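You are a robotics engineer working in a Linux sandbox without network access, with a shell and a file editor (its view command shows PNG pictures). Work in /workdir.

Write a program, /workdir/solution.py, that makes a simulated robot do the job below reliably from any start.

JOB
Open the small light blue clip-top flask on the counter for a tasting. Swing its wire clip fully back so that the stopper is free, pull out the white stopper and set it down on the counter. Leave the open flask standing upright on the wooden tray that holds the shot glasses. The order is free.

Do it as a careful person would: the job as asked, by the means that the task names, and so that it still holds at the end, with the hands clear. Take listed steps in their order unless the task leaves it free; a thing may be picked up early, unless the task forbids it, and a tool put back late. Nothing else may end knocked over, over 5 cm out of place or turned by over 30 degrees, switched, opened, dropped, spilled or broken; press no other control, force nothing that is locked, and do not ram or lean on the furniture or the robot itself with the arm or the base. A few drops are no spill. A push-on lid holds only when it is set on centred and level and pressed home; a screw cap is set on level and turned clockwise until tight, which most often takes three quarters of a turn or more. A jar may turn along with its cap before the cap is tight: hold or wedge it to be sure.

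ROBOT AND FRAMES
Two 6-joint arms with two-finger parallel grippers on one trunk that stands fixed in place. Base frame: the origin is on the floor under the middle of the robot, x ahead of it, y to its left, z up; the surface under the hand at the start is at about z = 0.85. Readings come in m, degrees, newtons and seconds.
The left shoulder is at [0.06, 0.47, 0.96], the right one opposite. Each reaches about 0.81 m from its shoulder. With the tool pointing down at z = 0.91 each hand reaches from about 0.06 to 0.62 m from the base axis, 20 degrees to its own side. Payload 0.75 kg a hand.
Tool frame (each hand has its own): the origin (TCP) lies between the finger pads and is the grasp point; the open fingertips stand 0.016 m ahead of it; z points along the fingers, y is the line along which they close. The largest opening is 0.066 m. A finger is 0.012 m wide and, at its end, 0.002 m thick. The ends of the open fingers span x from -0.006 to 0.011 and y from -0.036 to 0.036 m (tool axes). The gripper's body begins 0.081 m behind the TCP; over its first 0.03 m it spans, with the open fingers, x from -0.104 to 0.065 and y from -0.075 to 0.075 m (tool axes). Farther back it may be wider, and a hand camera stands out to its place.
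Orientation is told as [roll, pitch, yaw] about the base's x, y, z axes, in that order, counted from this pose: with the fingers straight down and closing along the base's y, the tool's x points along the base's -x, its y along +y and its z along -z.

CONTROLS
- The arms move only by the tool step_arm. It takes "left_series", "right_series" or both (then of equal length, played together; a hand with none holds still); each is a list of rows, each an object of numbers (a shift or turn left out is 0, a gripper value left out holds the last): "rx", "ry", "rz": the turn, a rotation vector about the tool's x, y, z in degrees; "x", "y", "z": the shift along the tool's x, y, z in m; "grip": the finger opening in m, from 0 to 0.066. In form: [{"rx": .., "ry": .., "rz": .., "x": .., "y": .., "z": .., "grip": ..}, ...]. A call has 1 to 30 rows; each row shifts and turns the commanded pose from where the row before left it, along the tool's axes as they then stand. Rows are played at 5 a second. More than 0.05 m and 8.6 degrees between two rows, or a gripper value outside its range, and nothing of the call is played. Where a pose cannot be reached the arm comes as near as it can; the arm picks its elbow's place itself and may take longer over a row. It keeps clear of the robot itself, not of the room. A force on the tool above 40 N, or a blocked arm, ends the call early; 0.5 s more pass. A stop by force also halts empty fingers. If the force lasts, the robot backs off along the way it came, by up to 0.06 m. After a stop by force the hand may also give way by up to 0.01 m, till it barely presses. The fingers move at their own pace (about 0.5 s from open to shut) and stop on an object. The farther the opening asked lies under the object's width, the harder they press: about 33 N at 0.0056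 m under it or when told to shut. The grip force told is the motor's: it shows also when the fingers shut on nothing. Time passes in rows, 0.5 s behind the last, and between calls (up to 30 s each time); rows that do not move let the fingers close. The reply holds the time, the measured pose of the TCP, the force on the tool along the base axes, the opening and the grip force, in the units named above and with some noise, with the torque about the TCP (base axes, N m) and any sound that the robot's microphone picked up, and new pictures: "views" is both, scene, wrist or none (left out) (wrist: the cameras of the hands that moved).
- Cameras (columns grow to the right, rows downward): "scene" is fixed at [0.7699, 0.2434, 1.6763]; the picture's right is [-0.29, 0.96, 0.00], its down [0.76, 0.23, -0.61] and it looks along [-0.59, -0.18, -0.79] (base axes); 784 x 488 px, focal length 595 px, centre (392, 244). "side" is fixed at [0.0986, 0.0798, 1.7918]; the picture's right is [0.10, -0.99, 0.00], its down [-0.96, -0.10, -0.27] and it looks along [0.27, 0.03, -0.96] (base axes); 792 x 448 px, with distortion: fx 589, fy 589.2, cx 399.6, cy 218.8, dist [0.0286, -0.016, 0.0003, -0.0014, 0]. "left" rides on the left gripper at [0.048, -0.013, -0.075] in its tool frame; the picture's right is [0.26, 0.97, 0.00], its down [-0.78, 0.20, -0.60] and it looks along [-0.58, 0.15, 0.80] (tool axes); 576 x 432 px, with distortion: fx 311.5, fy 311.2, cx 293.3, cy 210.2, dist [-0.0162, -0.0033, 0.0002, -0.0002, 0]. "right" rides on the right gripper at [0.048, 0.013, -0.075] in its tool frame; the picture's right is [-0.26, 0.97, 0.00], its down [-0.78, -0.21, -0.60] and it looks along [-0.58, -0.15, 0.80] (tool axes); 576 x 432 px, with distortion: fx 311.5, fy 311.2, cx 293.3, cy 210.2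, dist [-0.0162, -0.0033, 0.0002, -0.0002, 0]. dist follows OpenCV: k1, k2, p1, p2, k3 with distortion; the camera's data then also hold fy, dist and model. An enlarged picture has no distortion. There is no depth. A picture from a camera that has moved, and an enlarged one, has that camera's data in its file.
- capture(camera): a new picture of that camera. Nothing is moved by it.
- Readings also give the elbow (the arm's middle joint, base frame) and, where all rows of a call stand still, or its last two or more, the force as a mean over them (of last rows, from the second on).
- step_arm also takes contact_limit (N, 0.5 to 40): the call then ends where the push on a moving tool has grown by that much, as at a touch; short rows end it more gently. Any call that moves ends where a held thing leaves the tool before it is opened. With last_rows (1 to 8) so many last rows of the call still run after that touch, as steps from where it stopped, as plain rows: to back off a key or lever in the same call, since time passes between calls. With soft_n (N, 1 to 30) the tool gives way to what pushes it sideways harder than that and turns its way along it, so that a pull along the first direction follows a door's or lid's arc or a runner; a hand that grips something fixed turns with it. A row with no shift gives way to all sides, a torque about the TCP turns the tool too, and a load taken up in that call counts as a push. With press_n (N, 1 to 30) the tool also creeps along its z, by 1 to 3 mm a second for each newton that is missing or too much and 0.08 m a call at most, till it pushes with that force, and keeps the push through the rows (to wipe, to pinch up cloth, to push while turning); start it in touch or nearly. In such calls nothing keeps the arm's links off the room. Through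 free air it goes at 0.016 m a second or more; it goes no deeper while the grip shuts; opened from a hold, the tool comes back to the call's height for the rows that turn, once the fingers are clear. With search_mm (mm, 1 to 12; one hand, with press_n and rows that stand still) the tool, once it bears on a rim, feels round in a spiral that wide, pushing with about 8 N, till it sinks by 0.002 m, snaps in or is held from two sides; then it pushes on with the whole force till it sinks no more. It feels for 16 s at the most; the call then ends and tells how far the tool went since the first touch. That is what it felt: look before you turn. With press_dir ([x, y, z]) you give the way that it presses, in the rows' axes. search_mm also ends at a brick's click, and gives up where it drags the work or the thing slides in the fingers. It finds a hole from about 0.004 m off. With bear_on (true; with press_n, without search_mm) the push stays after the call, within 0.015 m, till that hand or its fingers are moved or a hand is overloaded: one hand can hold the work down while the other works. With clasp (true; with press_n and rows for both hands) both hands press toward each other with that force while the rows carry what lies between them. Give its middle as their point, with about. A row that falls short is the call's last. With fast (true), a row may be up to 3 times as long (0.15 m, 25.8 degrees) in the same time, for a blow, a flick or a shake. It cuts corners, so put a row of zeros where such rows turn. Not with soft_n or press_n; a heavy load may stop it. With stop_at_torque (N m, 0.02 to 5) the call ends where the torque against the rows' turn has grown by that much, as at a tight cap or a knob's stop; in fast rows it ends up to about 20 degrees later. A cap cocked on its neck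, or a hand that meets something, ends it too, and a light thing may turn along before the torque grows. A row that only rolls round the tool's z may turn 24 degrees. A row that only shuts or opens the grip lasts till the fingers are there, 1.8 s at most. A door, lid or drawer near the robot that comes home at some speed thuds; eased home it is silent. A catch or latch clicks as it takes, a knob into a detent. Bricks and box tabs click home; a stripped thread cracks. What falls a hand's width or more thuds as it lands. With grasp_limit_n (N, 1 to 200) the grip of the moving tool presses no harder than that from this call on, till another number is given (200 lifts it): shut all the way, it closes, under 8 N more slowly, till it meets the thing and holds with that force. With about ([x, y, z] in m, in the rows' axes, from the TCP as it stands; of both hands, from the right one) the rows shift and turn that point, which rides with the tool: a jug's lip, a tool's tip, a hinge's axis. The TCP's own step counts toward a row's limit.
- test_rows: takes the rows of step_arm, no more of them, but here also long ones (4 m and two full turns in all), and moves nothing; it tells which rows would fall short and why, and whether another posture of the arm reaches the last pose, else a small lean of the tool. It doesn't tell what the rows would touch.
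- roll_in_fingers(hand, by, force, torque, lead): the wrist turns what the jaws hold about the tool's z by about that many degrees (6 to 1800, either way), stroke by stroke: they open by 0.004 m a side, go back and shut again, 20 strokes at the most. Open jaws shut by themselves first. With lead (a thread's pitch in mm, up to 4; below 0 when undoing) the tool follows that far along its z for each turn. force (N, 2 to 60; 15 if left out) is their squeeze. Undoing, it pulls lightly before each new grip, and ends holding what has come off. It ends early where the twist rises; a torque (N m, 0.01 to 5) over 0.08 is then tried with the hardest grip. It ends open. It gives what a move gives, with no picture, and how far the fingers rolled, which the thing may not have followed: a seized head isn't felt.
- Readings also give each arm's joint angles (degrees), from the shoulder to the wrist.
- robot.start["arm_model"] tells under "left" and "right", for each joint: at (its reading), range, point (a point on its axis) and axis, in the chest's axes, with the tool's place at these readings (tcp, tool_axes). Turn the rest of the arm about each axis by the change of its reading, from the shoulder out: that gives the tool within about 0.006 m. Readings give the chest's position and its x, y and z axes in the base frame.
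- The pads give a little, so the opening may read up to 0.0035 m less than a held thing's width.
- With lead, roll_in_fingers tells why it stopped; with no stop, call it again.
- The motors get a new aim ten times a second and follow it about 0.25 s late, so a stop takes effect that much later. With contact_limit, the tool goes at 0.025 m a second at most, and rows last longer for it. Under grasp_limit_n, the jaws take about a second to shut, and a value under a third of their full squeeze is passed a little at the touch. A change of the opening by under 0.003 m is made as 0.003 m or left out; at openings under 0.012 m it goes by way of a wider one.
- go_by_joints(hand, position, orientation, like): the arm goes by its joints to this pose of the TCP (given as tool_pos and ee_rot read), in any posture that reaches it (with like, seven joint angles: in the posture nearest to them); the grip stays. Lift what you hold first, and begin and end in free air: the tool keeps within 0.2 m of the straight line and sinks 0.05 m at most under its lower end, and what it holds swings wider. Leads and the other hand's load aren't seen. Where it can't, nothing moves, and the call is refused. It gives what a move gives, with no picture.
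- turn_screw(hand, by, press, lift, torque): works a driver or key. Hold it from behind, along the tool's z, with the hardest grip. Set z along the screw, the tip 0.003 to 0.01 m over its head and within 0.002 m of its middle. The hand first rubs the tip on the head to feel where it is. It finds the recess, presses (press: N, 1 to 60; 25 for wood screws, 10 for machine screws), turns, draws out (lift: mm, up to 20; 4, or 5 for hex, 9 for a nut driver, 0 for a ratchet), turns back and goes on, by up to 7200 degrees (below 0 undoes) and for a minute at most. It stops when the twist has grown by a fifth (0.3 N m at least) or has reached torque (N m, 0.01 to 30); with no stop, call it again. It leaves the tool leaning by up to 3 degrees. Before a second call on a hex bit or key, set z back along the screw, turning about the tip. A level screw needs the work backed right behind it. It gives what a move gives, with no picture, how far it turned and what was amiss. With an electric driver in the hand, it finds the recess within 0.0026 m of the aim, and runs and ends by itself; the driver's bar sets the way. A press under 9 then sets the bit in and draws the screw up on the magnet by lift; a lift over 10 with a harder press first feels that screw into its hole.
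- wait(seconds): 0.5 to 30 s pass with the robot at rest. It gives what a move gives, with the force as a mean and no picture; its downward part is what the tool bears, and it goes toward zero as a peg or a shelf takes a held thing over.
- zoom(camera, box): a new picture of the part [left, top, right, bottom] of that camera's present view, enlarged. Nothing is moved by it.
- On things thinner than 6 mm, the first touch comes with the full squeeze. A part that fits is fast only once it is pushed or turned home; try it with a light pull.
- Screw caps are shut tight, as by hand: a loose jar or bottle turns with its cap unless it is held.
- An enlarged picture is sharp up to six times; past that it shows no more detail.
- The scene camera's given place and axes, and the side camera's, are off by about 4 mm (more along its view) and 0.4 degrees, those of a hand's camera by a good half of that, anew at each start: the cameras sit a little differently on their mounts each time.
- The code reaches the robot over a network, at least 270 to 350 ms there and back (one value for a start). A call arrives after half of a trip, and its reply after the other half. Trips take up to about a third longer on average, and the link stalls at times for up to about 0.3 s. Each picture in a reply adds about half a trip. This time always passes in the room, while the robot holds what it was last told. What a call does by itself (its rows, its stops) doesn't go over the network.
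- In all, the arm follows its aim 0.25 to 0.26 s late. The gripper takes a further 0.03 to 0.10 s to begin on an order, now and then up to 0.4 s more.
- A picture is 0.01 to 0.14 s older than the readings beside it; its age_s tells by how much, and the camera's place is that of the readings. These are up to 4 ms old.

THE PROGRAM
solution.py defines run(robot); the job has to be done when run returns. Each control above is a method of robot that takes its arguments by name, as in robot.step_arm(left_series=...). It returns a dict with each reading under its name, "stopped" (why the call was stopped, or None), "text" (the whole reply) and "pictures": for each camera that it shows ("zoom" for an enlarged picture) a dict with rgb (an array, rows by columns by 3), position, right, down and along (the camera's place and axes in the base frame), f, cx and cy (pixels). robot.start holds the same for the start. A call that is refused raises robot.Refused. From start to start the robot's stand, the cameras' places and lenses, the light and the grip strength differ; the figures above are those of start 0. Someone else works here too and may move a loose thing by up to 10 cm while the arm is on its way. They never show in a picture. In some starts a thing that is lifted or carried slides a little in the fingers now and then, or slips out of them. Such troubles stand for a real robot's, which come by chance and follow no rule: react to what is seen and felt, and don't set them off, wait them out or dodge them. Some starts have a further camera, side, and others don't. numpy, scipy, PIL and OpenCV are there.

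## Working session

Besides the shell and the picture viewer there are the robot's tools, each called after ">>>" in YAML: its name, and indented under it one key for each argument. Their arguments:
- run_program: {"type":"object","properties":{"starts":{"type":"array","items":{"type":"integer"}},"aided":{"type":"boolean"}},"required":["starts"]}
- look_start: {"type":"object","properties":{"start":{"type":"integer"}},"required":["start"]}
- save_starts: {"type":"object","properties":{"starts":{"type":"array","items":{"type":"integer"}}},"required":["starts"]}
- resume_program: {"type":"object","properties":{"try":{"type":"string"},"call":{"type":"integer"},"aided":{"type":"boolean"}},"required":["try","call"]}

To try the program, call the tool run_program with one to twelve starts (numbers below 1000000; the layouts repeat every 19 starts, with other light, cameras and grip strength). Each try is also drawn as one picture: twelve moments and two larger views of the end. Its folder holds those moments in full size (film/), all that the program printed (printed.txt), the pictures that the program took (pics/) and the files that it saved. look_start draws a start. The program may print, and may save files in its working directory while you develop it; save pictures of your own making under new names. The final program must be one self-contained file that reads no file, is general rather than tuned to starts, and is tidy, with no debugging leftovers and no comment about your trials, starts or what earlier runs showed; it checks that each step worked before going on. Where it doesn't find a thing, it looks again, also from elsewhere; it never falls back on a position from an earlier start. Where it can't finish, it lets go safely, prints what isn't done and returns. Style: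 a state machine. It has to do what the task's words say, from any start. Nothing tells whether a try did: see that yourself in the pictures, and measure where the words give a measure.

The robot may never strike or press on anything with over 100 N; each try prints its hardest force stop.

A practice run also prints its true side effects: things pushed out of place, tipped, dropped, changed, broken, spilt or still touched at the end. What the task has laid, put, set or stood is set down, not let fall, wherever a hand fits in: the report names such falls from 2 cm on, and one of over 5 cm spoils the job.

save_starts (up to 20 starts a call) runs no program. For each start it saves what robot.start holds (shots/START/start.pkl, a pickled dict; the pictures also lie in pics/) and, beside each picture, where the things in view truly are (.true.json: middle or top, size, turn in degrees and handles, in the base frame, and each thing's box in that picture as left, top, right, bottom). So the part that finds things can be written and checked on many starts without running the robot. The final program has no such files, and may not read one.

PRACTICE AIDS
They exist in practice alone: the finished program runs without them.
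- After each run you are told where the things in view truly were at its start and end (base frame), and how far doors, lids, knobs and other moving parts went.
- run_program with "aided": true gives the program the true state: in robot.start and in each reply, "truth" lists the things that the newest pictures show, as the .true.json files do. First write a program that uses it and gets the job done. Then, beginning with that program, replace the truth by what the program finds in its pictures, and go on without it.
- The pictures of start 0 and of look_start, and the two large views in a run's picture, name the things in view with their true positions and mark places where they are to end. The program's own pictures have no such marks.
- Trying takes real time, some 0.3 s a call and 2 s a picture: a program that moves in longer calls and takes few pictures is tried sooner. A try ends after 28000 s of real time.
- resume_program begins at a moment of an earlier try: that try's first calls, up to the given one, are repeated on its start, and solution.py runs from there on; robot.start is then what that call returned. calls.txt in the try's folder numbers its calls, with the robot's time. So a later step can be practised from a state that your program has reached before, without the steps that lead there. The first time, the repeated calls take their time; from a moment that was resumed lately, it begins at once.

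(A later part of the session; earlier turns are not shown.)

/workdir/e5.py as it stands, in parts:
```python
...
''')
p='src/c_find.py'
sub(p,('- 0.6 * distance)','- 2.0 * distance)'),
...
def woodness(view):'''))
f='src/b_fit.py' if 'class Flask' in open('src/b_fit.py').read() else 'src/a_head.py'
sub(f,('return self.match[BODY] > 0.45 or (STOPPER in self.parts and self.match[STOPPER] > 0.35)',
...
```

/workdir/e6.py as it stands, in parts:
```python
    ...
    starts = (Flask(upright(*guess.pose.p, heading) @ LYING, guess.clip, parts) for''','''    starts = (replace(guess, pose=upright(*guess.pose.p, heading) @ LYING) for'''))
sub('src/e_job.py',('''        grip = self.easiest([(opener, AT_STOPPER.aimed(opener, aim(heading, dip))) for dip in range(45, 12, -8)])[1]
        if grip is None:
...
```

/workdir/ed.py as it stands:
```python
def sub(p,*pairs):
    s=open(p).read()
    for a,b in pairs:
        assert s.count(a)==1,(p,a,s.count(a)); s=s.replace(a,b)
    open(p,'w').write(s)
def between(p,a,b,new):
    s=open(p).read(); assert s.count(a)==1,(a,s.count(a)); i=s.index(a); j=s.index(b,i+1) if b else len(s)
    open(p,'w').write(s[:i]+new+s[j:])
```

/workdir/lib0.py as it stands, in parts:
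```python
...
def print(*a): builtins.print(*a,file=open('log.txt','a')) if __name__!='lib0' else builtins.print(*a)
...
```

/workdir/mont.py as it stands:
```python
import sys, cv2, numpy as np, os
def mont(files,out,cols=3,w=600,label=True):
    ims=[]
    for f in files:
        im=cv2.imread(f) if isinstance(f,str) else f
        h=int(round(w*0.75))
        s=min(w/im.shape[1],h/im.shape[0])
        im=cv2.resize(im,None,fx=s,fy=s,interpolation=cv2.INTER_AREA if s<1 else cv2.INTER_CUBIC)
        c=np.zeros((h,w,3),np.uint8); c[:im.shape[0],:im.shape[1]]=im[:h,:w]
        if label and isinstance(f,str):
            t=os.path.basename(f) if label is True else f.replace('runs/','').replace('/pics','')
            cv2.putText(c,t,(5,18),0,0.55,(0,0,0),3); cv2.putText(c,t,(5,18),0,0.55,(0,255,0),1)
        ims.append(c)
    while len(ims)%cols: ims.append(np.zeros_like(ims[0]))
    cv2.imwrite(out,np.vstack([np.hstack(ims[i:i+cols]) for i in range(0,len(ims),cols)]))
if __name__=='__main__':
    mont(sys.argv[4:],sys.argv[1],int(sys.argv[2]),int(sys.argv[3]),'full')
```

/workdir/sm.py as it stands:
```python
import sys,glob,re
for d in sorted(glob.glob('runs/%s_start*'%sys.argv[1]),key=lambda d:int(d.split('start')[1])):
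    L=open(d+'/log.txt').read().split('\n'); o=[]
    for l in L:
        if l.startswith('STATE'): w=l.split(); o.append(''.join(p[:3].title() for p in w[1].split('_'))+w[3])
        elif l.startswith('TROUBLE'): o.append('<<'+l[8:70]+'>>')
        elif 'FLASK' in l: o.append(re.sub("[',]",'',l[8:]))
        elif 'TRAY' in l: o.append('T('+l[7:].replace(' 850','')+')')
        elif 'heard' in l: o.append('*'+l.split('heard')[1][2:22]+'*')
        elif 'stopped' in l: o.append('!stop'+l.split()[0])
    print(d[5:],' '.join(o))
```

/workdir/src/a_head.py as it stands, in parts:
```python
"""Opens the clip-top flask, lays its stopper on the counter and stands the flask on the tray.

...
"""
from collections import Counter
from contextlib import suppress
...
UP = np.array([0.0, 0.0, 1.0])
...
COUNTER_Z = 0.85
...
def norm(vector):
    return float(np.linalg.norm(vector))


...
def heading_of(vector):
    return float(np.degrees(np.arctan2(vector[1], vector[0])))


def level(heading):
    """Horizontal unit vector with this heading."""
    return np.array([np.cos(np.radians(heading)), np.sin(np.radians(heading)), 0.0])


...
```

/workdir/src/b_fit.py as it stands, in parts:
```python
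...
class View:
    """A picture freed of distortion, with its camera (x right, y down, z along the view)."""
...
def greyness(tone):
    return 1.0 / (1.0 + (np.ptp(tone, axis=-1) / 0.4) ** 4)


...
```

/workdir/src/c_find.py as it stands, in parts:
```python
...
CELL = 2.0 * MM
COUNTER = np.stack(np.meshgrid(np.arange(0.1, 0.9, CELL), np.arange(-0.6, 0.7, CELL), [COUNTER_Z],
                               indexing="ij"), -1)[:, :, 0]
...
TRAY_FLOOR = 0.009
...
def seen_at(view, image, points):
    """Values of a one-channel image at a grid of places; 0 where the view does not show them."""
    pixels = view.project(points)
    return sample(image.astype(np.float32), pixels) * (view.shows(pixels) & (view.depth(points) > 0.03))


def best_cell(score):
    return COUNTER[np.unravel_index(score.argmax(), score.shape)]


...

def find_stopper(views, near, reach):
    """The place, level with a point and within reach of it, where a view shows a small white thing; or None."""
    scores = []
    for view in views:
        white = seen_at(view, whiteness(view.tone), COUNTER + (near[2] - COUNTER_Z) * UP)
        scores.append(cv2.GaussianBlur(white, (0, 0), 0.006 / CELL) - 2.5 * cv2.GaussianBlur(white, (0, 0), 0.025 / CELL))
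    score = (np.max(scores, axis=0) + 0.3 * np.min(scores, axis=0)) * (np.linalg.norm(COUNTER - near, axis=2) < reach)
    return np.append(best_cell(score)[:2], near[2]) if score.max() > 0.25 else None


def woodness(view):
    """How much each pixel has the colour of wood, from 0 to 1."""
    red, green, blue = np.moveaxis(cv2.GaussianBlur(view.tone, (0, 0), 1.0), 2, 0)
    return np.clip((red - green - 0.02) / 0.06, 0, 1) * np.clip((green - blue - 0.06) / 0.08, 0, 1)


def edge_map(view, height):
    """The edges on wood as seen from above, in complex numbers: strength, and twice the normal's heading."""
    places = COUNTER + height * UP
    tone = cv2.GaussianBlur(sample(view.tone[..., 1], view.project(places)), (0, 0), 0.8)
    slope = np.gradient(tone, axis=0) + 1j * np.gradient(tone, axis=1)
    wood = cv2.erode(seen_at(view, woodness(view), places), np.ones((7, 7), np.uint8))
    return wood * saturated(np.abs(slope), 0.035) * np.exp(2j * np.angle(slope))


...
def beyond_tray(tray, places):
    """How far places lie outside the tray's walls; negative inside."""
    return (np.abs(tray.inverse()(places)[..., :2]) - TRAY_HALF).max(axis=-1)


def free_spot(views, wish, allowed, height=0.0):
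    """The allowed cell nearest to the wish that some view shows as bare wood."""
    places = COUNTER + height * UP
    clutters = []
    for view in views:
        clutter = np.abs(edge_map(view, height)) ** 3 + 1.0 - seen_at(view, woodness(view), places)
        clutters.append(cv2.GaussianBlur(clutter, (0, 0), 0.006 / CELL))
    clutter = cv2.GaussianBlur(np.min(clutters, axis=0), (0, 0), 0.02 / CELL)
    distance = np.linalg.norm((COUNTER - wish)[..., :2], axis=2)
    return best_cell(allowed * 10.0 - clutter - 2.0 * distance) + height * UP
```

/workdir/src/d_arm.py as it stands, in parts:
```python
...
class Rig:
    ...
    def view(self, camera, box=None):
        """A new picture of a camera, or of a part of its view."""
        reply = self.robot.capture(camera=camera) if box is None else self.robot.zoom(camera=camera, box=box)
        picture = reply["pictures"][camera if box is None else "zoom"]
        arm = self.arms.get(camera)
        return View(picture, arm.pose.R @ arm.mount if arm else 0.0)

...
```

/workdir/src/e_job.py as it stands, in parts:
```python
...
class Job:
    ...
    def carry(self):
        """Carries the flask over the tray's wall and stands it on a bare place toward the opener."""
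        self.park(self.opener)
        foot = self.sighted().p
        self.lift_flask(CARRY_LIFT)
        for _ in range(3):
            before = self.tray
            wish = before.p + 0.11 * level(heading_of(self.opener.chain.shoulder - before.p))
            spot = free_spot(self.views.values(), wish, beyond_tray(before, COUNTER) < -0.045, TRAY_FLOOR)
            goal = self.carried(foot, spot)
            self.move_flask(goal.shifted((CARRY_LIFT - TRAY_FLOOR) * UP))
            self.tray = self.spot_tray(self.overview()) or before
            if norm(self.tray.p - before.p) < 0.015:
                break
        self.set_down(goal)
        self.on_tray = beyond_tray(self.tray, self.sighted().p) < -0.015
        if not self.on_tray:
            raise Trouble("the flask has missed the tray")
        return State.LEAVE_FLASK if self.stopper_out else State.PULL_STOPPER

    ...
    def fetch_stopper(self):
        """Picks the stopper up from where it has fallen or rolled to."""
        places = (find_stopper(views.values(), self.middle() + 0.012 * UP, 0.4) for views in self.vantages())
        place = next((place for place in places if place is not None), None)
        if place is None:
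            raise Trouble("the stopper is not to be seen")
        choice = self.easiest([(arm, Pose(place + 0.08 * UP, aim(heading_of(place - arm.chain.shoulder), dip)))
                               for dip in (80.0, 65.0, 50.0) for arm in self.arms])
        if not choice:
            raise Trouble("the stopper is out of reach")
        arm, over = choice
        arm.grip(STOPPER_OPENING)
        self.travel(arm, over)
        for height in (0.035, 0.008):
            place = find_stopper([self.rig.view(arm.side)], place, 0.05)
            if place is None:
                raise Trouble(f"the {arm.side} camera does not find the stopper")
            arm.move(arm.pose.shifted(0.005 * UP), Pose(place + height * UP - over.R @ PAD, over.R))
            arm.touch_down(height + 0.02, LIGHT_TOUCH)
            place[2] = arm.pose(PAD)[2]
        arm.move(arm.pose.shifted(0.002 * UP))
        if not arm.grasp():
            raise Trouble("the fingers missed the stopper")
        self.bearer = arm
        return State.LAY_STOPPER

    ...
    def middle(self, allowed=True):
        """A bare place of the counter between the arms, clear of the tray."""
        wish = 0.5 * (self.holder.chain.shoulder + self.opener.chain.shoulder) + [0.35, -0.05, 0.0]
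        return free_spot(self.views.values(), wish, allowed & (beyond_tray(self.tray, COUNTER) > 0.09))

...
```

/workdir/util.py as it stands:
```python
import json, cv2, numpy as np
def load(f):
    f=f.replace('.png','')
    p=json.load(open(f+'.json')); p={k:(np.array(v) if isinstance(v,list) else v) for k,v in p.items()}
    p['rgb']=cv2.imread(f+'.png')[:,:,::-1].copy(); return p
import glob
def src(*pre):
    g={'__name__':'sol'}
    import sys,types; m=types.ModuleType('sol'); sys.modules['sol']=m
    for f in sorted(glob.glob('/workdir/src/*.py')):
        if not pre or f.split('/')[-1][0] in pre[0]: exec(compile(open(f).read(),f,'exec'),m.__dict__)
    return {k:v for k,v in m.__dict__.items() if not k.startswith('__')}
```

View /workdir/tmp/m.png

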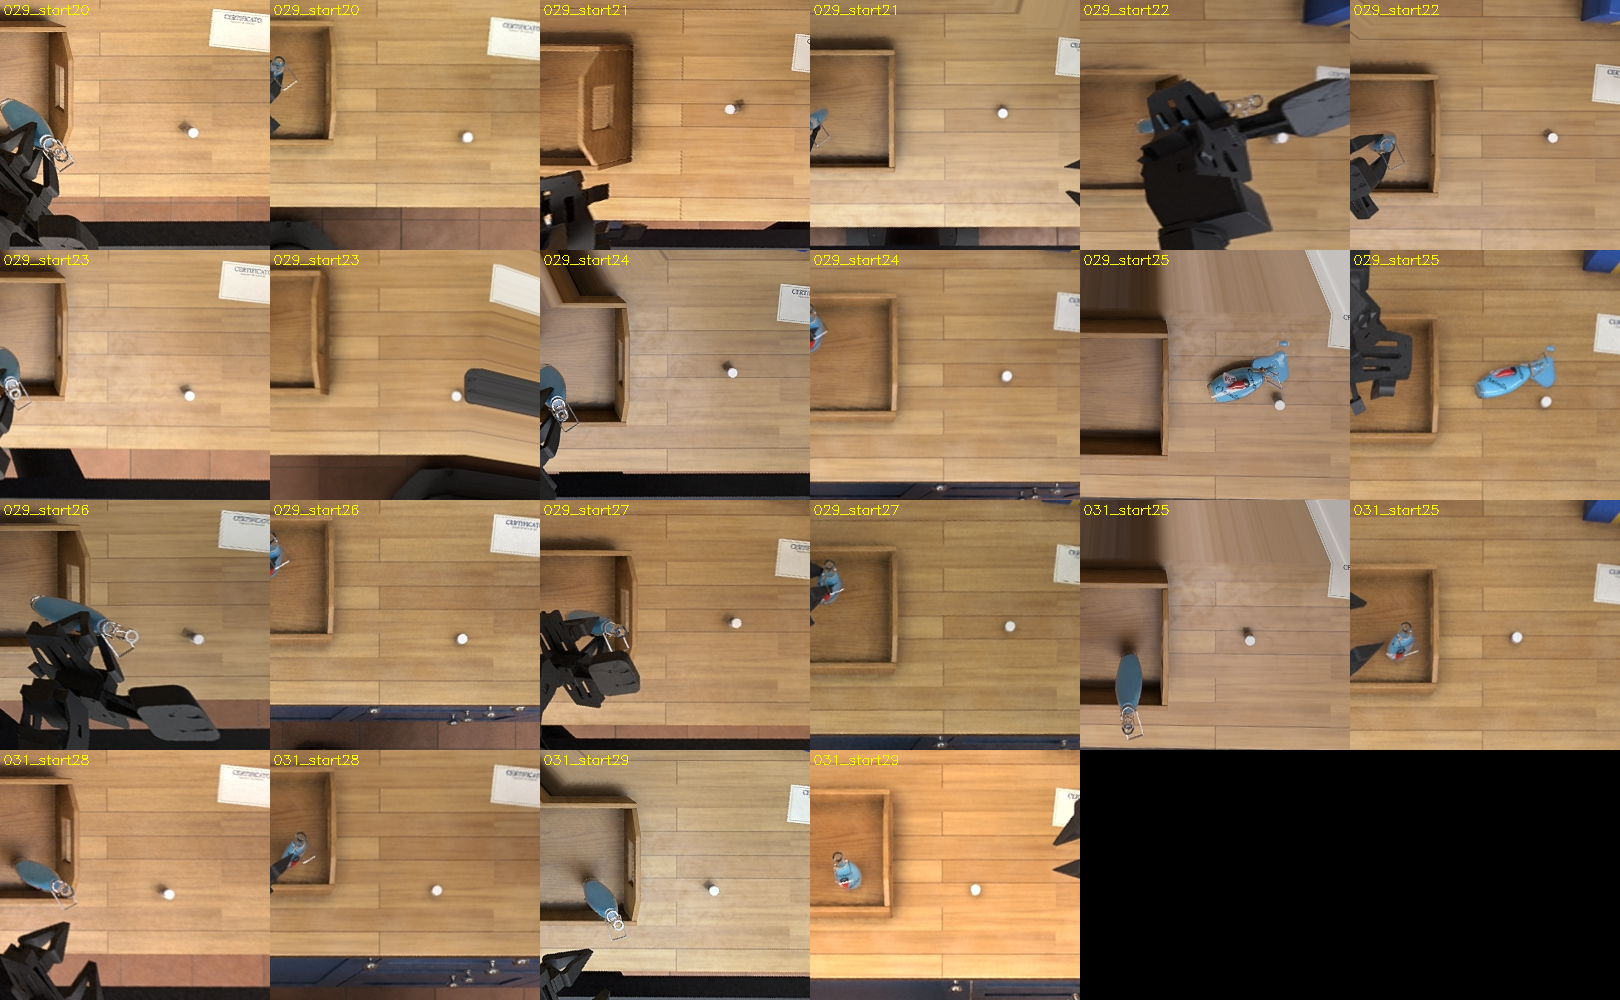

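```bash
cd /workdir && cat > e.py <<'E'
from ed import *
between('src/c_find.py','def find_stopper','def woodness','')
sub('src/c_find.py',('def edge_map(view','''def stopper_map(view, z):
    """For each cell at this level, how much the view shows a small pale thing there with wood all round it."""
    places = COUNTER + (z - COUNTER_Z) * UP
    ring = cv2.circle(np.zeros((27, 27), np.uint8), (13, 13), 13, 1)
    blue = cv2.GaussianBlur(seen_at(view, view.tone[..., 2], places), (0, 0), 0.003 / CELL)
    wood = cv2.filter2D(seen_at(view, woodness(view), places), -1, ring / ring.sum())
    return (blue - cv2.dilate(blue, ring)) * np.clip(2.0 * wood - 0.6, 0.0, 1.0)


def find_stopper(views, near, reach):
    """The place, level with a point and within reach of it, where the views show the stopper; or None."""
    scores = np.maximum([stopper_map(view, near[2]) for view in views], 0.0)
    score = (scores.max(axis=0) + scores.min(axis=0)) * (np.linalg.norm(COUNTER - near, axis=2) < reach)
    return np.append(best_cell(score)[:2], near[2]) if score.max() > 0.15 else None


def edge_map(view'''))
E
python3 e.py; cat > t32.py <<'E'
from util import *; globals().update(src()); import pickle,time
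np.set_printoptions(suppress=True,precision=3,linewidth=200)
def peaks(v,k):
    o=[]
    s=stopper_map(v,.865)*(np.linalg.norm(COUNTER-[.41,-.05,.85],axis=2)<.4)
    for k in range(k):
        b=best_cell(s); o+=[b[:2],round(float(s.max()),2)]; s[np.linalg.norm(COUNTER-b,axis=2)<.03]=0
    return o
for n in range(0,20):
    st=pickle.load(open('shots/%d/start.pkl'%n,'rb'))
    print(n,*[x for c in ('scene','side','left','right') for x in peaks(View(st['pictures'][c]),1)])
for d in sorted(glob.glob('runs/031*')+glob.glob('runs/029*')):
    vs=[View(load(sorted(glob.glob(d+'/pics/*_%s.png'%c))[-1])) for c in ('scene','side')]
    print(d[5:],*peaks(vs[0],2),'|',*peaks(vs[1],2))
E
python3 t32.py
```

```text
0 [0.388 0.308] 0.7 [ 0.446 -0.084] 0.3 [0.372 0.032] 0.08 [ 0.484 -0.052] 0.46
1 [ 0.408 -0.072] 0.32 [ 0.502 -0.026] 0.34 [0.508 0.008] 0.12 [0.708 0.02 ] 0.16
2 [ 0.358 -0.148] 0.25 [ 0.464 -0.118] 0.38 [0.392 0.032] 0.14 [ 0.578 -0.402] 0.18
3 [ 0.276 -0.028] 0.19 [ 0.42 -0.09] 0.21 [0.348 0.014] 0.22 [ 0.53  -0.012] 0.35
4 [ 0.39  -0.158] 0.51 [ 0.542 -0.04 ] 0.33 [0.478 0.034] 0.07 [0.638 0.06 ] 0.14
5 [0.338 0.148] 0.28 [ 0.506 -0.048] 0.25 [ 0.56 -0.01] 0.09 [ 0.1 -0.6] 0.0
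6 [0.442 0.036] 0.84 [ 0.452 -0.048] 0.34 [ 0.384 -0.07 ] 0.17 [ 0.1 -0.6] 0.0
7 [ 0.354 -0.066] 0.32 [ 0.482 -0.012] 0.56 [0.496 0.036] 0.08 [0.676 0.046] 0.15
8 [ 0.344 -0.162] 0.57 [ 0.51  -0.094] 0.36 [0.386 0.05 ] 0.09 [ 0.57  -0.042] 0.45
9 [ 0.402 -0.136] 0.48 [ 0.492 -0.012] 0.5 [ 0.69  -0.044] 0.38 [0.642 0.05 ] 0.28
10 [0.46  0.102] 0.84 [ 0.498 -0.054] 0.39 [0.386 0.024] 0.11 [ 0.1 -0.6] 0.0
11 [0.438 0.318] 0.59 [ 0.454 -0.06 ] 0.39 [0.402 0.014] 0.11 [ 0.474 -0.064] 0.22
12 [ 0.334 -0.072] 0.25 [ 0.504 -0.092] 0.3 [0.382 0.008] 0.11 [0.418 0.04 ] 0.1
13 [ 0.354 -0.012] 0.38 [ 0.428 -0.066] 0.51 [ 0.714 -0.064] 0.11 [ 0.1 -0.6] 0.0
14 [0.428 0.324] 0.36 [ 0.456 -0.11 ] 0.33 [0.412 0.026] 0.12 [ 0.604 -0.022] 0.22
15 [ 0.336 -0.202] 0.46 [ 0.424 -0.072] 0.39 [0.4   0.036] 0.12 [0.418 0.046] 0.13
16 [ 0.308 -0.2  ] 0.28 [ 0.42 -0.07] 0.29 [0.42  0.028] 0.09 [ 0.662 -0.146] 0.05
17 [0.434 0.308] 0.68 [ 0.45  -0.076] 0.29 [0.404 0.028] 0.11 [ 0.646 -0.168] 0.06
18 [0.54  0.304] 0.52 [ 0.448 -0.116] 0.47 [0.398 0.016] 0.16 [ 0.59  -0.024] 0.31
19 [0.39  0.308] 0.41 [ 0.382 -0.058] 0.52 [0.414 0.   ] 0.06 [ 0.1 -0.6] 0.0
029_start20 [ 0.436 -0.186] 0.57 [0.414 0.178] 0.27 | [ 0.424 -0.194] 0.69 [0.526 0.16 ] 0.29
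029_start21 [ 0.48  -0.186] 0.68 [0.252 0.176] 0.44 | [ 0.472 -0.186] 0.64 [0.46  0.186] 0.18
029_start22 [ 0.418 -0.2  ] 0.54 [0.44  0.074] 0.25 | [ 0.424 -0.206] 0.73 [0.41  0.128] 0.19
029_start23 [ 0.408 -0.18 ] 0.48 [0.436 0.176] 0.08 | [ 0.406 -0.174] 0.62 [ 0.652 -0.25 ] 0.06
029_start24 [ 0.454 -0.184] 0.58 [0.432 0.318] 0.31 | [ 0.448 -0.194] 0.81 [0.45  0.334] 0.08
029_start25 [0.486 0.31 ] 0.67 [ 0.39 -0.2 ] 0.51 | [ 0.392 -0.192] 0.75 [0.388 0.182] 0.14
029_start26 [ 0.422 -0.194] 0.64 [ 0.418 -0.064] 0.25 | [ 0.42  -0.184] 0.77 [0.596 0.186] 0.09
029_start27 [ 0.454 -0.192] 0.69 [0.43  0.296] 0.13 | [ 0.444 -0.2  ] 0.84 [0.402 0.03 ] 0.1
031_start25 [0.486 0.31 ] 0.74 [ 0.42 -0.14] 0.5 | [ 0.422 -0.134] 0.76 [0.512 0.334] 0.2
031_start28 [ 0.41  -0.136] 0.57 [0.1   0.024] 0.21 | [ 0.418 -0.134] 0.76 [0.496 0.148] 0.33
031_start29 [0.436 0.296] 0.5 [ 0.418 -0.148] 0.4 | [ 0.418 -0.134] 0.69 [0.414 0.046] 0.07
```

```bash
cd /workdir && cat > e.py <<'E'
from ed import *
between('src/c_find.py','def stopper_map','def find_stopper','''def stopper_map(view, z):
    """For each cell at this level, how much the view shows a small pale thing there with wood all round it."""
    places = COUNTER + (z - COUNTER_Z) * UP
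    ring = cv2.circle(np.zeros((27, 27), np.uint8), (13, 13), 13, 1)
    light, grey, wood = (cv2.GaussianBlur(seen_at(view, image, places), (0, 0), 0.003 / CELL)
                         for image in (view.tone.min(axis=2), greyness(view.tone), woodness(view)))
    return (light - cv2.dilate(light, ring)) * grey * np.clip(2.0 * cv2.filter2D(wood, -1, ring / ring.sum()) - 0.6, 0, 1)


''')
E
python3 e.py; python3 t32.py
```

```text
0 [0.388 0.308] 0.68 [ 0.446 -0.084] 0.31 [0.372 0.032] 0.02 [ 0.484 -0.052] 0.46
1 [ 0.408 -0.072] 0.26 [ 0.502 -0.028] 0.46 [0.506 0.01 ] 0.2 [0.708 0.02 ] 0.17
2 [ 0.356 -0.146] 0.18 [ 0.452 -0.11 ] 0.38 [0.392 0.032] 0.08 [ 0.578 -0.402] 0.17
3 [ 0.276 -0.028] 0.19 [ 0.406 -0.088] 0.34 [0.348 0.014] 0.13 [ 0.53  -0.012] 0.35
4 [ 0.39  -0.158] 0.5 [ 0.53  -0.042] 0.42 [0.5   0.002] 0.17 [0.638 0.06 ] 0.14
5 [0.338 0.148] 0.28 [ 0.504 -0.048] 0.38 [ 0.35  -0.032] 0.03 [ 0.1 -0.6] 0.0
6 [0.442 0.036] 0.84 [ 0.442 -0.05 ] 0.38 [ 0.384 -0.07 ] 0.09 [ 0.1 -0.6] 0.0
7 [ 0.354 -0.066] 0.31 [ 0.482 -0.018] 0.59 [0.496 0.036] 0.03 [0.676 0.048] 0.15
8 [ 0.344 -0.162] 0.56 [ 0.508 -0.094] 0.45 [0.386 0.05 ] 0.02 [ 0.57  -0.042] 0.44
9 [ 0.404 -0.136] 0.47 [ 0.492 -0.012] 0.5 [ 0.69  -0.044] 0.38 [0.642 0.05 ] 0.27
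10 [0.46  0.102] 0.82 [ 0.486 -0.056] 0.46 [0.386 0.024] 0.04 [ 0.1 -0.6] 0.0
11 [0.438 0.318] 0.57 [ 0.454 -0.06 ] 0.4 [0.402 0.014] 0.04 [ 0.47  -0.068] 0.04
12 [ 0.334 -0.072] 0.24 [ 0.494 -0.094] 0.42 [0.382 0.008] 0.07 [0.418 0.04 ] 0.05
13 [ 0.354 -0.012] 0.38 [ 0.428 -0.066] 0.5 [0.392 0.036] 0.03 [ 0.1 -0.6] 0.0
14 [0.426 0.324] 0.3 [ 0.444 -0.102] 0.49 [0.412 0.026] 0.04 [ 0.604 -0.022] 0.22
15 [ 0.336 -0.202] 0.43 [ 0.422 -0.078] 0.39 [0.398 0.036] 0.04 [0.418 0.046] 0.04
16 [ 0.308 -0.2  ] 0.28 [ 0.418 -0.07 ] 0.29 [0.42  0.028] 0.04 [ 0.592 -0.406] 0.01
17 [0.434 0.308] 0.66 [ 0.452 -0.076] 0.41 [0.404 0.028] 0.03 [ 0.646 -0.168] 0.01
18 [0.538 0.31 ] 0.51 [ 0.438 -0.114] 0.5 [0.398 0.016] 0.07 [ 0.59  -0.024] 0.3
19 [0.39  0.308] 0.4 [ 0.382 -0.058] 0.51 [0.374 0.034] 0.02 [ 0.1 -0.6] 0.0
029_start20 [ 0.436 -0.184] 0.57 [0.412 0.174] 0.25 | [ 0.424 -0.194] 0.68 [0.56  0.176] 0.19
029_start21 [ 0.48  -0.186] 0.68 [0.252 0.176] 0.37 | [ 0.472 -0.186] 0.62 [0.456 0.19 ] 0.2
029_start22 [ 0.418 -0.2  ] 0.51 [ 0.49  -0.132] 0.09 | [ 0.424 -0.206] 0.72 [0.364 0.104] 0.1
029_start23 [ 0.408 -0.18 ] 0.48 [0.434 0.178] 0.04 | [ 0.406 -0.174] 0.62 [0.53 0.26] 0.1
029_start24 [ 0.454 -0.184] 0.56 [0.432 0.318] 0.3 | [ 0.448 -0.194] 0.79 [0.526 0.178] 0.1
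029_start25 [0.486 0.31 ] 0.67 [ 0.39 -0.2 ] 0.51 | [ 0.392 -0.192] 0.74 [0.388 0.182] 0.08
029_start26 [ 0.422 -0.194] 0.62 [ 0.418 -0.064] 0.25 | [ 0.42  -0.184] 0.76 [0.562 0.184] 0.12
029_start27 [ 0.454 -0.192] 0.68 [0.442 0.054] 0.14 | [ 0.444 -0.2  ] 0.84 [0.514 0.146] 0.1
031_start25 [0.486 0.31 ] 0.74 [ 0.42 -0.14] 0.49 | [ 0.422 -0.134] 0.75 [0.386 0.118] 0.19
031_start28 [ 0.41  -0.136] 0.57 [0.1   0.024] 0.2 | [ 0.418 -0.134] 0.76 [0.502 0.148] 0.24
031_start29 [0.436 0.296] 0.46 [ 0.418 -0.148] 0.36 | [ 0.418 -0.134] 0.68 [0.458 0.142] 0.08
```

```bash
cd /workdir && python3 mont.py tmp/m.png 2 784 shots/6/pics/000_scene.png shots/10/pics/000_scene.png shots/9/pics/000_left.png shots/5/pics/000_scene.png
```

```text
(no output)
```

View /workdir/tmp/m.png

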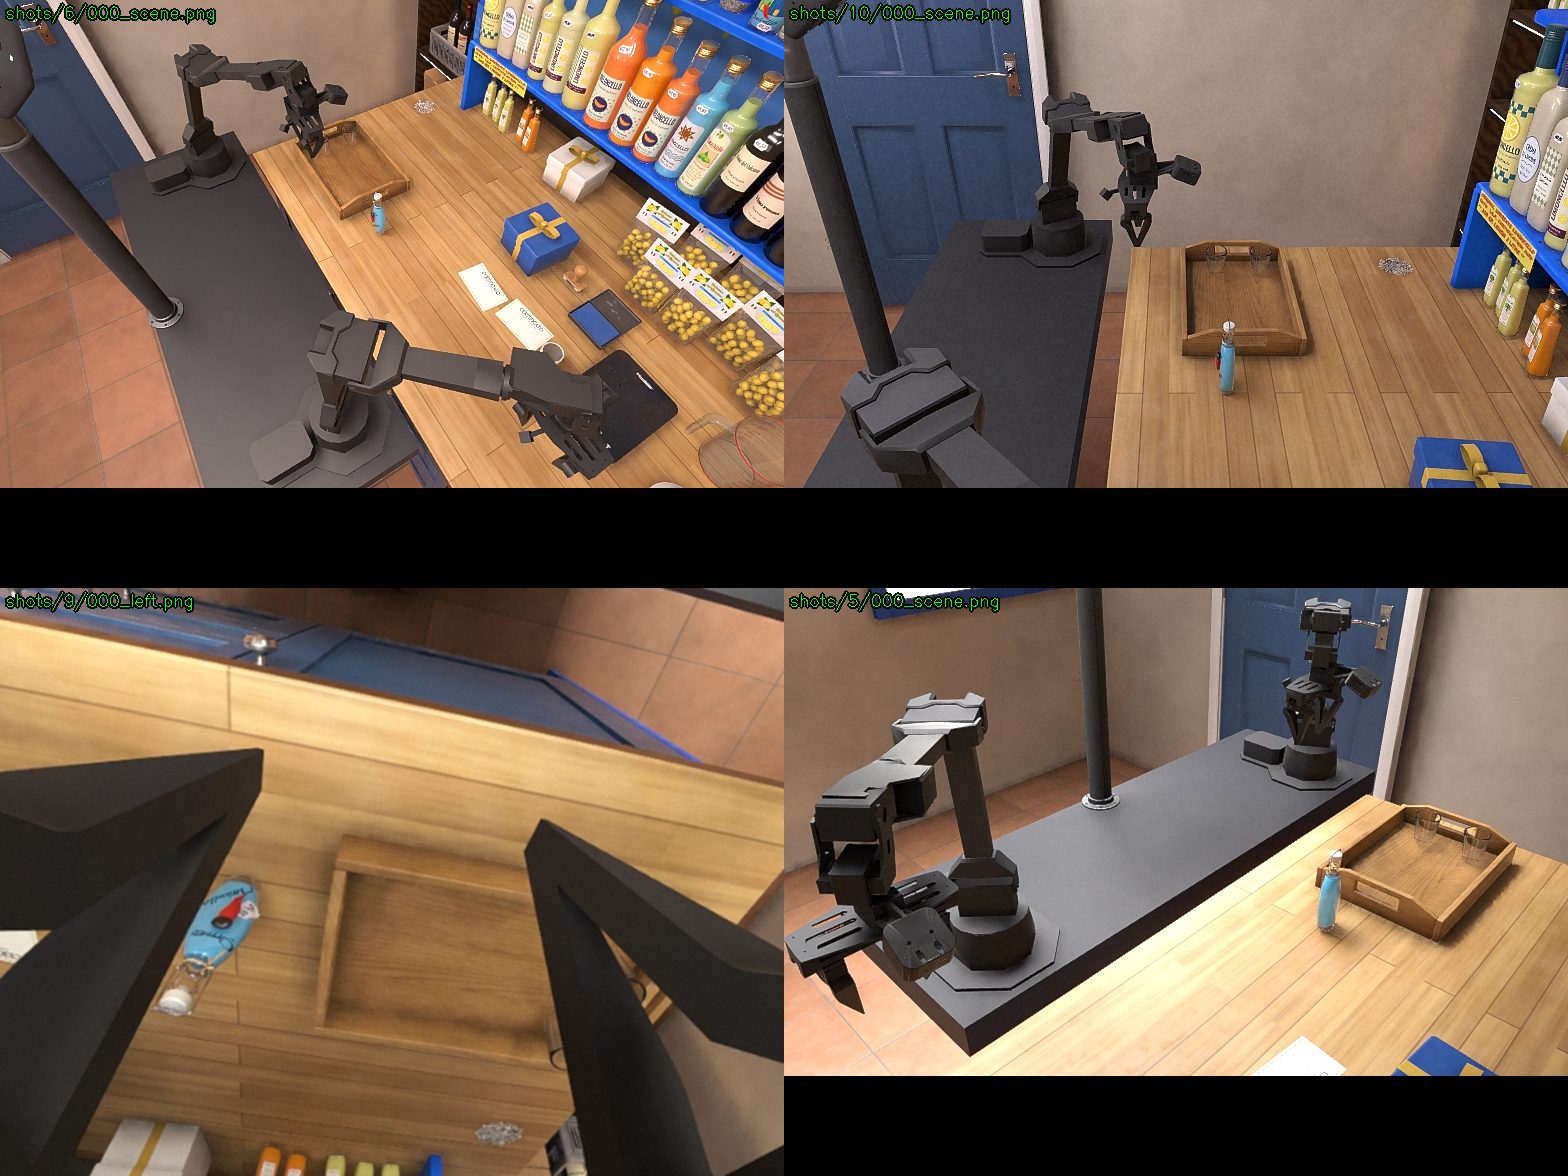

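```bash
cd /workdir && cat > e.py <<'E'
from ed import *
sub('src/c_find.py',('score.max() > 0.15 else','score.max() > 0.2 else'),
('''def free_spot(views, wish, allowed, height=0.0):
    """The allowed cell nearest to the wish that some view shows as bare wood."""
    places = COUNTER + height * UP
''','''def free_spot(views, wish, allowed):
    """The allowed cell of the counter nearest to the wish that some view shows as bare wood."""
'''),
('np.abs(edge_map(view, height)) ** 3 + 1.0 - seen_at(view, woodness(view), places)','np.abs(edge_map(view, 0.0)) ** 3 + 1.0 - seen_at(view, woodness(view), COUNTER)'),
(' - 2.0 * distance) + height * UP',' - 2.0 * distance)'))
sub('src/e_job.py',('''            wish = before.p + 0.11 * level(heading_of(self.opener.chain.shoulder - before.p))
            spot = free_spot(self.views.values(), wish, beyond_tray(before, COUNTER) < -0.045, TRAY_FLOOR)
''','''            spot = before.p + 0.11 * level(heading_of(self.opener.chain.shoulder - before.p)) + TRAY_FLOOR * UP
'''),('stands it on a bare place toward the opener','stands it on the side toward the opener'),('self.middle() + 0.012 * UP, 0.4)','self.middle() + 0.012 * UP, 0.3)'))
between('src/a_head.py','"""Opens the clip-top','from collections','''"""Opens the clip-top flask, leaves it standing on the tray and lays its stopper on the counter.

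The left hand is the holder, the right hand the opener. The holder takes the flask by the neck while
the opener pushes the clip off its catch, then by the body while the opener swings the clip back.
The holder carries the flask to the tray, still stoppered so that it cannot spill, and steadies it
there while the opener pulls the stopper. The arms' readings are too far off to be shared, so each
hand keeps its own estimate of the flask and works by its own camera.
"""
''')
E
python3 e.py && sh mk.sh && python3 -c "import solution"
```

```text
(no output)
```

>>> run_program:
  starts: [30,31,32]
  aided: true

```text
start 30: the program ran to its end; ended at 285 s after 187 calls; force stops 0; side effects: none; picture: runs/032_start30/film.png
truly, at the start (base frame, m): wire clip middle [0.44, -0.06, 0.988], turned to 0.0 degrees (shut 0.0, open 85.0); blue clip top flask middle [0.436, -0.06, 0.92], turned -90.0 degrees; wooden tray middle [0.48, 0.2, 0.881], turned -90.0 degrees; bottle stopper middle [0.44, -0.06, 0.991], turned -90.0 degrees; shot glass middle [0.44, 0.31, 0.889], turned -90.0 degrees; shot glass middle [0.54, 0.31, 0.889], turned -90.0 degrees
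truly, at the end (base frame, m): wire clip middle [0.406, 0.101, 0.976], turned to 82.9 degrees (shut 0.0, open 85.0); blue clip top flask middle [0.425, 0.106, 0.929], turned -74.0 degrees; wooden tray middle [0.48, 0.2, 0.881], turned -90.0 degrees; shot glass middle [0.44, 0.31, 0.889], turned -90.0 degrees; shot glass middle [0.54, 0.31, 0.889], turned -90.0 degrees; bottle stopper middle [0.41, -0.044, 0.858], turned -80.0 degrees; certificate card middle [0.58, -0.36, 0.85], its own corners [[0.549, -0.293, 0.85], [0.536, -0.419, 0.85], [0.611, -0.427, 0.85], [0.624, -0.301, 0.85]], 100% lying open; top base unit drawer middle [0.479, -0.405, 0.735], slid to 0.0 (shut 0.0, open 0.475)
truly, parts that move: wire clip turns from 0 (shut) to 85 (open) degrees: 0 at the start, 0 to 84.3 on the way, 82.9 at the end; top base unit drawer slides from 0 (shut) to 475 (open) mm: 0 at the start, 0 to 0 on the way, 0 at the end

start 31: the program ran to its end; ended at 655 s after 445 calls; force stops 0; side effects: none; picture: runs/032_start31/film.png
truly, at the start (base frame, m): wire clip middle [0.44, -0.06, 0.988], turned to 0.0 degrees (shut 0.0, open 85.0); blue clip top flask middle [0.436, -0.06, 0.92], turned -90.0 degrees; wooden tray middle [0.48, 0.2, 0.881], turned -90.0 degrees; bottle stopper middle [0.44, -0.06, 0.991], turned -90.0 degrees; shot glass middle [0.44, 0.31, 0.889], turned -90.0 degrees; shot glass middle [0.54, 0.31, 0.889], turned -90.0 degrees
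truly, at the end (base frame, m): wire clip middle [0.405, 0.101, 0.975], turned to 85.0 degrees (shut 0.0, open 85.0); blue clip top flask middle [0.425, 0.103, 0.929], turned -83.0 degrees; wooden tray middle [0.48, 0.2, 0.881], turned -90.0 degrees; shot glass middle [0.44, 0.31, 0.889], turned -90.0 degrees; shot glass middle [0.54, 0.31, 0.889], turned -90.0 degrees; bottle stopper middle [0.429, -0.06, 0.858], turned -91.0 degrees; certificate card middle [0.58, -0.36, 0.85], its own corners [[0.549, -0.293, 0.85], [0.535, -0.419, 0.85], [0.611, -0.427, 0.85], [0.624, -0.301, 0.85]], 100% lying open
truly, parts that move: wire clip turns from 0 (shut) to 85 (open) degrees: 0 at the start, 0 to 85 on the way, 85 at the end; top base unit drawer slides from 0 (shut) to 475 (open) mm: 0 at the start, 0 to 0 on the way, 0 at the end

start 32: the program ran to its end; ended at 415 s after 295 calls; force stops 0; side effects: none; picture: runs/032_start32/film.png
truly, at the start (base frame, m): wire clip middle [0.44, -0.06, 0.988], turned to 0.0 degrees (shut 0.0, open 85.0); blue clip top flask middle [0.436, -0.06, 0.92], turned -90.0 degrees; wooden tray middle [0.48, 0.2, 0.881], turned -90.0 degrees; bottle stopper middle [0.44, -0.06, 0.991], turned -90.0 degrees; kitchen scale tare button middle [0.554, -0.805, 0.869], slid to -0.0 (shut 0.0, open 0.002); shot glass middle [0.44, 0.31, 0.889], turned -90.0 degrees; ceramic tasting cup middle [0.58, -0.6, 0.879], turned -90.0 degrees; kitchen scale middle [0.64, -0.75, 0.859], turned -90.0 degrees; shot glass middle [0.54, 0.31, 0.889], turned -90.0 degrees; funnel middle [0.58, -0.96, 0.912], turned -60.0 degrees; certificate card middle [0.6, -0.5, 0.85], its own corners [[0.558, -0.439, 0.85],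 [0.567, -0.566, 0.85], [0.642, -0.561, 0.85], [0.633, -0.434, 0.85]], 100% lying open
truly, at the end (base frame, m): wire clip middle [0.413, 0.093, 0.975], turned to 85.0 degrees (shut 0.0, open 85.0); blue clip top flask middle [0.433, 0.096, 0.929], turned -79.0 degrees; wooden tray middle [0.48, 0.2, 0.881], turned -90.0 degrees; shot glass middle [0.44, 0.31, 0.889], turned -90.0 degrees; shot glass middle [0.54, 0.31, 0.889], turned -90.0 degrees; bottle stopper middle [0.412, -0.053, 0.858], turned -85.0 degrees; certificate card middle [0.58, -0.36, 0.85], its own corners [[0.549, -0.293, 0.85], [0.536, -0.419, 0.85], [0.611, -0.427, 0.85], [0.624, -0.301, 0.85]], 100% lying open; top base unit drawer middle [0.479, -0.405, 0.735], slid to 0.0 (shut 0.0, open 0.475)
truly, parts that move: wire clip turns from 0 (shut) to 85 (open) degrees: 0 at the start, 0 to 85 on the way, 85 at the end; kitchen scale tare button slides from 0 (shut) to 2 (open) mm: -0 at the start, -0 to -0 on the way, -0 at the end; top base unit drawer slides from 0 (shut) to 475 (open) mm: 0 at the start, 0 to 0 on the way, 0 at the end; second base unit drawer slides from 0 (shut) to 475 (open) mm: 0 at the start, 0 to 0 on the way, 0 at the end
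```

```bash
cd /workdir; python3 sm.py 032; cat runs/032_start*/printed.txt
```

```text
032_start30 Sur0 (443 -59 850 180 t0 48 77 51) T(484 200 0 0.42) App6 (443 -59 850 180 t0 48 77 51) HolNec17 Pre30 RelCat36 HolBod67 SwiCli85 Car108 T(482 200 0 0.41) PulSto134 *pop* LaySto157 LeaFla179
032_start31 Sur0 (437 -57 850 178 t0 43 71 45) T(486 200 0 0.49) App6 (437 -56 850 178 t0 35 70 45) HolNec17 Pre27 RelCat51 HolNec94 Pre112 RelCat118 HolBod151 SwiCli170 SwiCli193 HolBod212 SwiCli227 Car246 T(486 200 0 0.43) PulSto273 <<pull_stopper the right camera does not make out the clip>> Rec282 Sur297 (425 101 850 -162 t0 41 77 52) T(486 200 0 0.48) App303 (425 101 850 -161 t0 39 77 52) HolBod314 Pre324 SwiCli347 Car366 T(486 200 0 0.40) PulSto393 *pop* LaySto415 LeaFla437
032_start32 Sur0 (444 -61 850 180 t0 48 84 53) T(484 194 0 0.38) App6 (444 -61 850 -179 t0 48 84 53) HolNec17 Pre32 RelCat38 HolBod68 SwiCli84 Car108 T(484 196 0 0.36) PulSto133 *pop* LaySto154 LeaFla175 <<leave_flask the clip has not stayed back>> Rec181 Sur188 (418 97 850 -158 t0 66 10 4) T(484 194 0 0.37) App194 (418 97 850 -159 t0 65 10 3) HolBod205 Pre215 SwiCli238 Car258 T(484 196 0 0.35) LeaFla287
```

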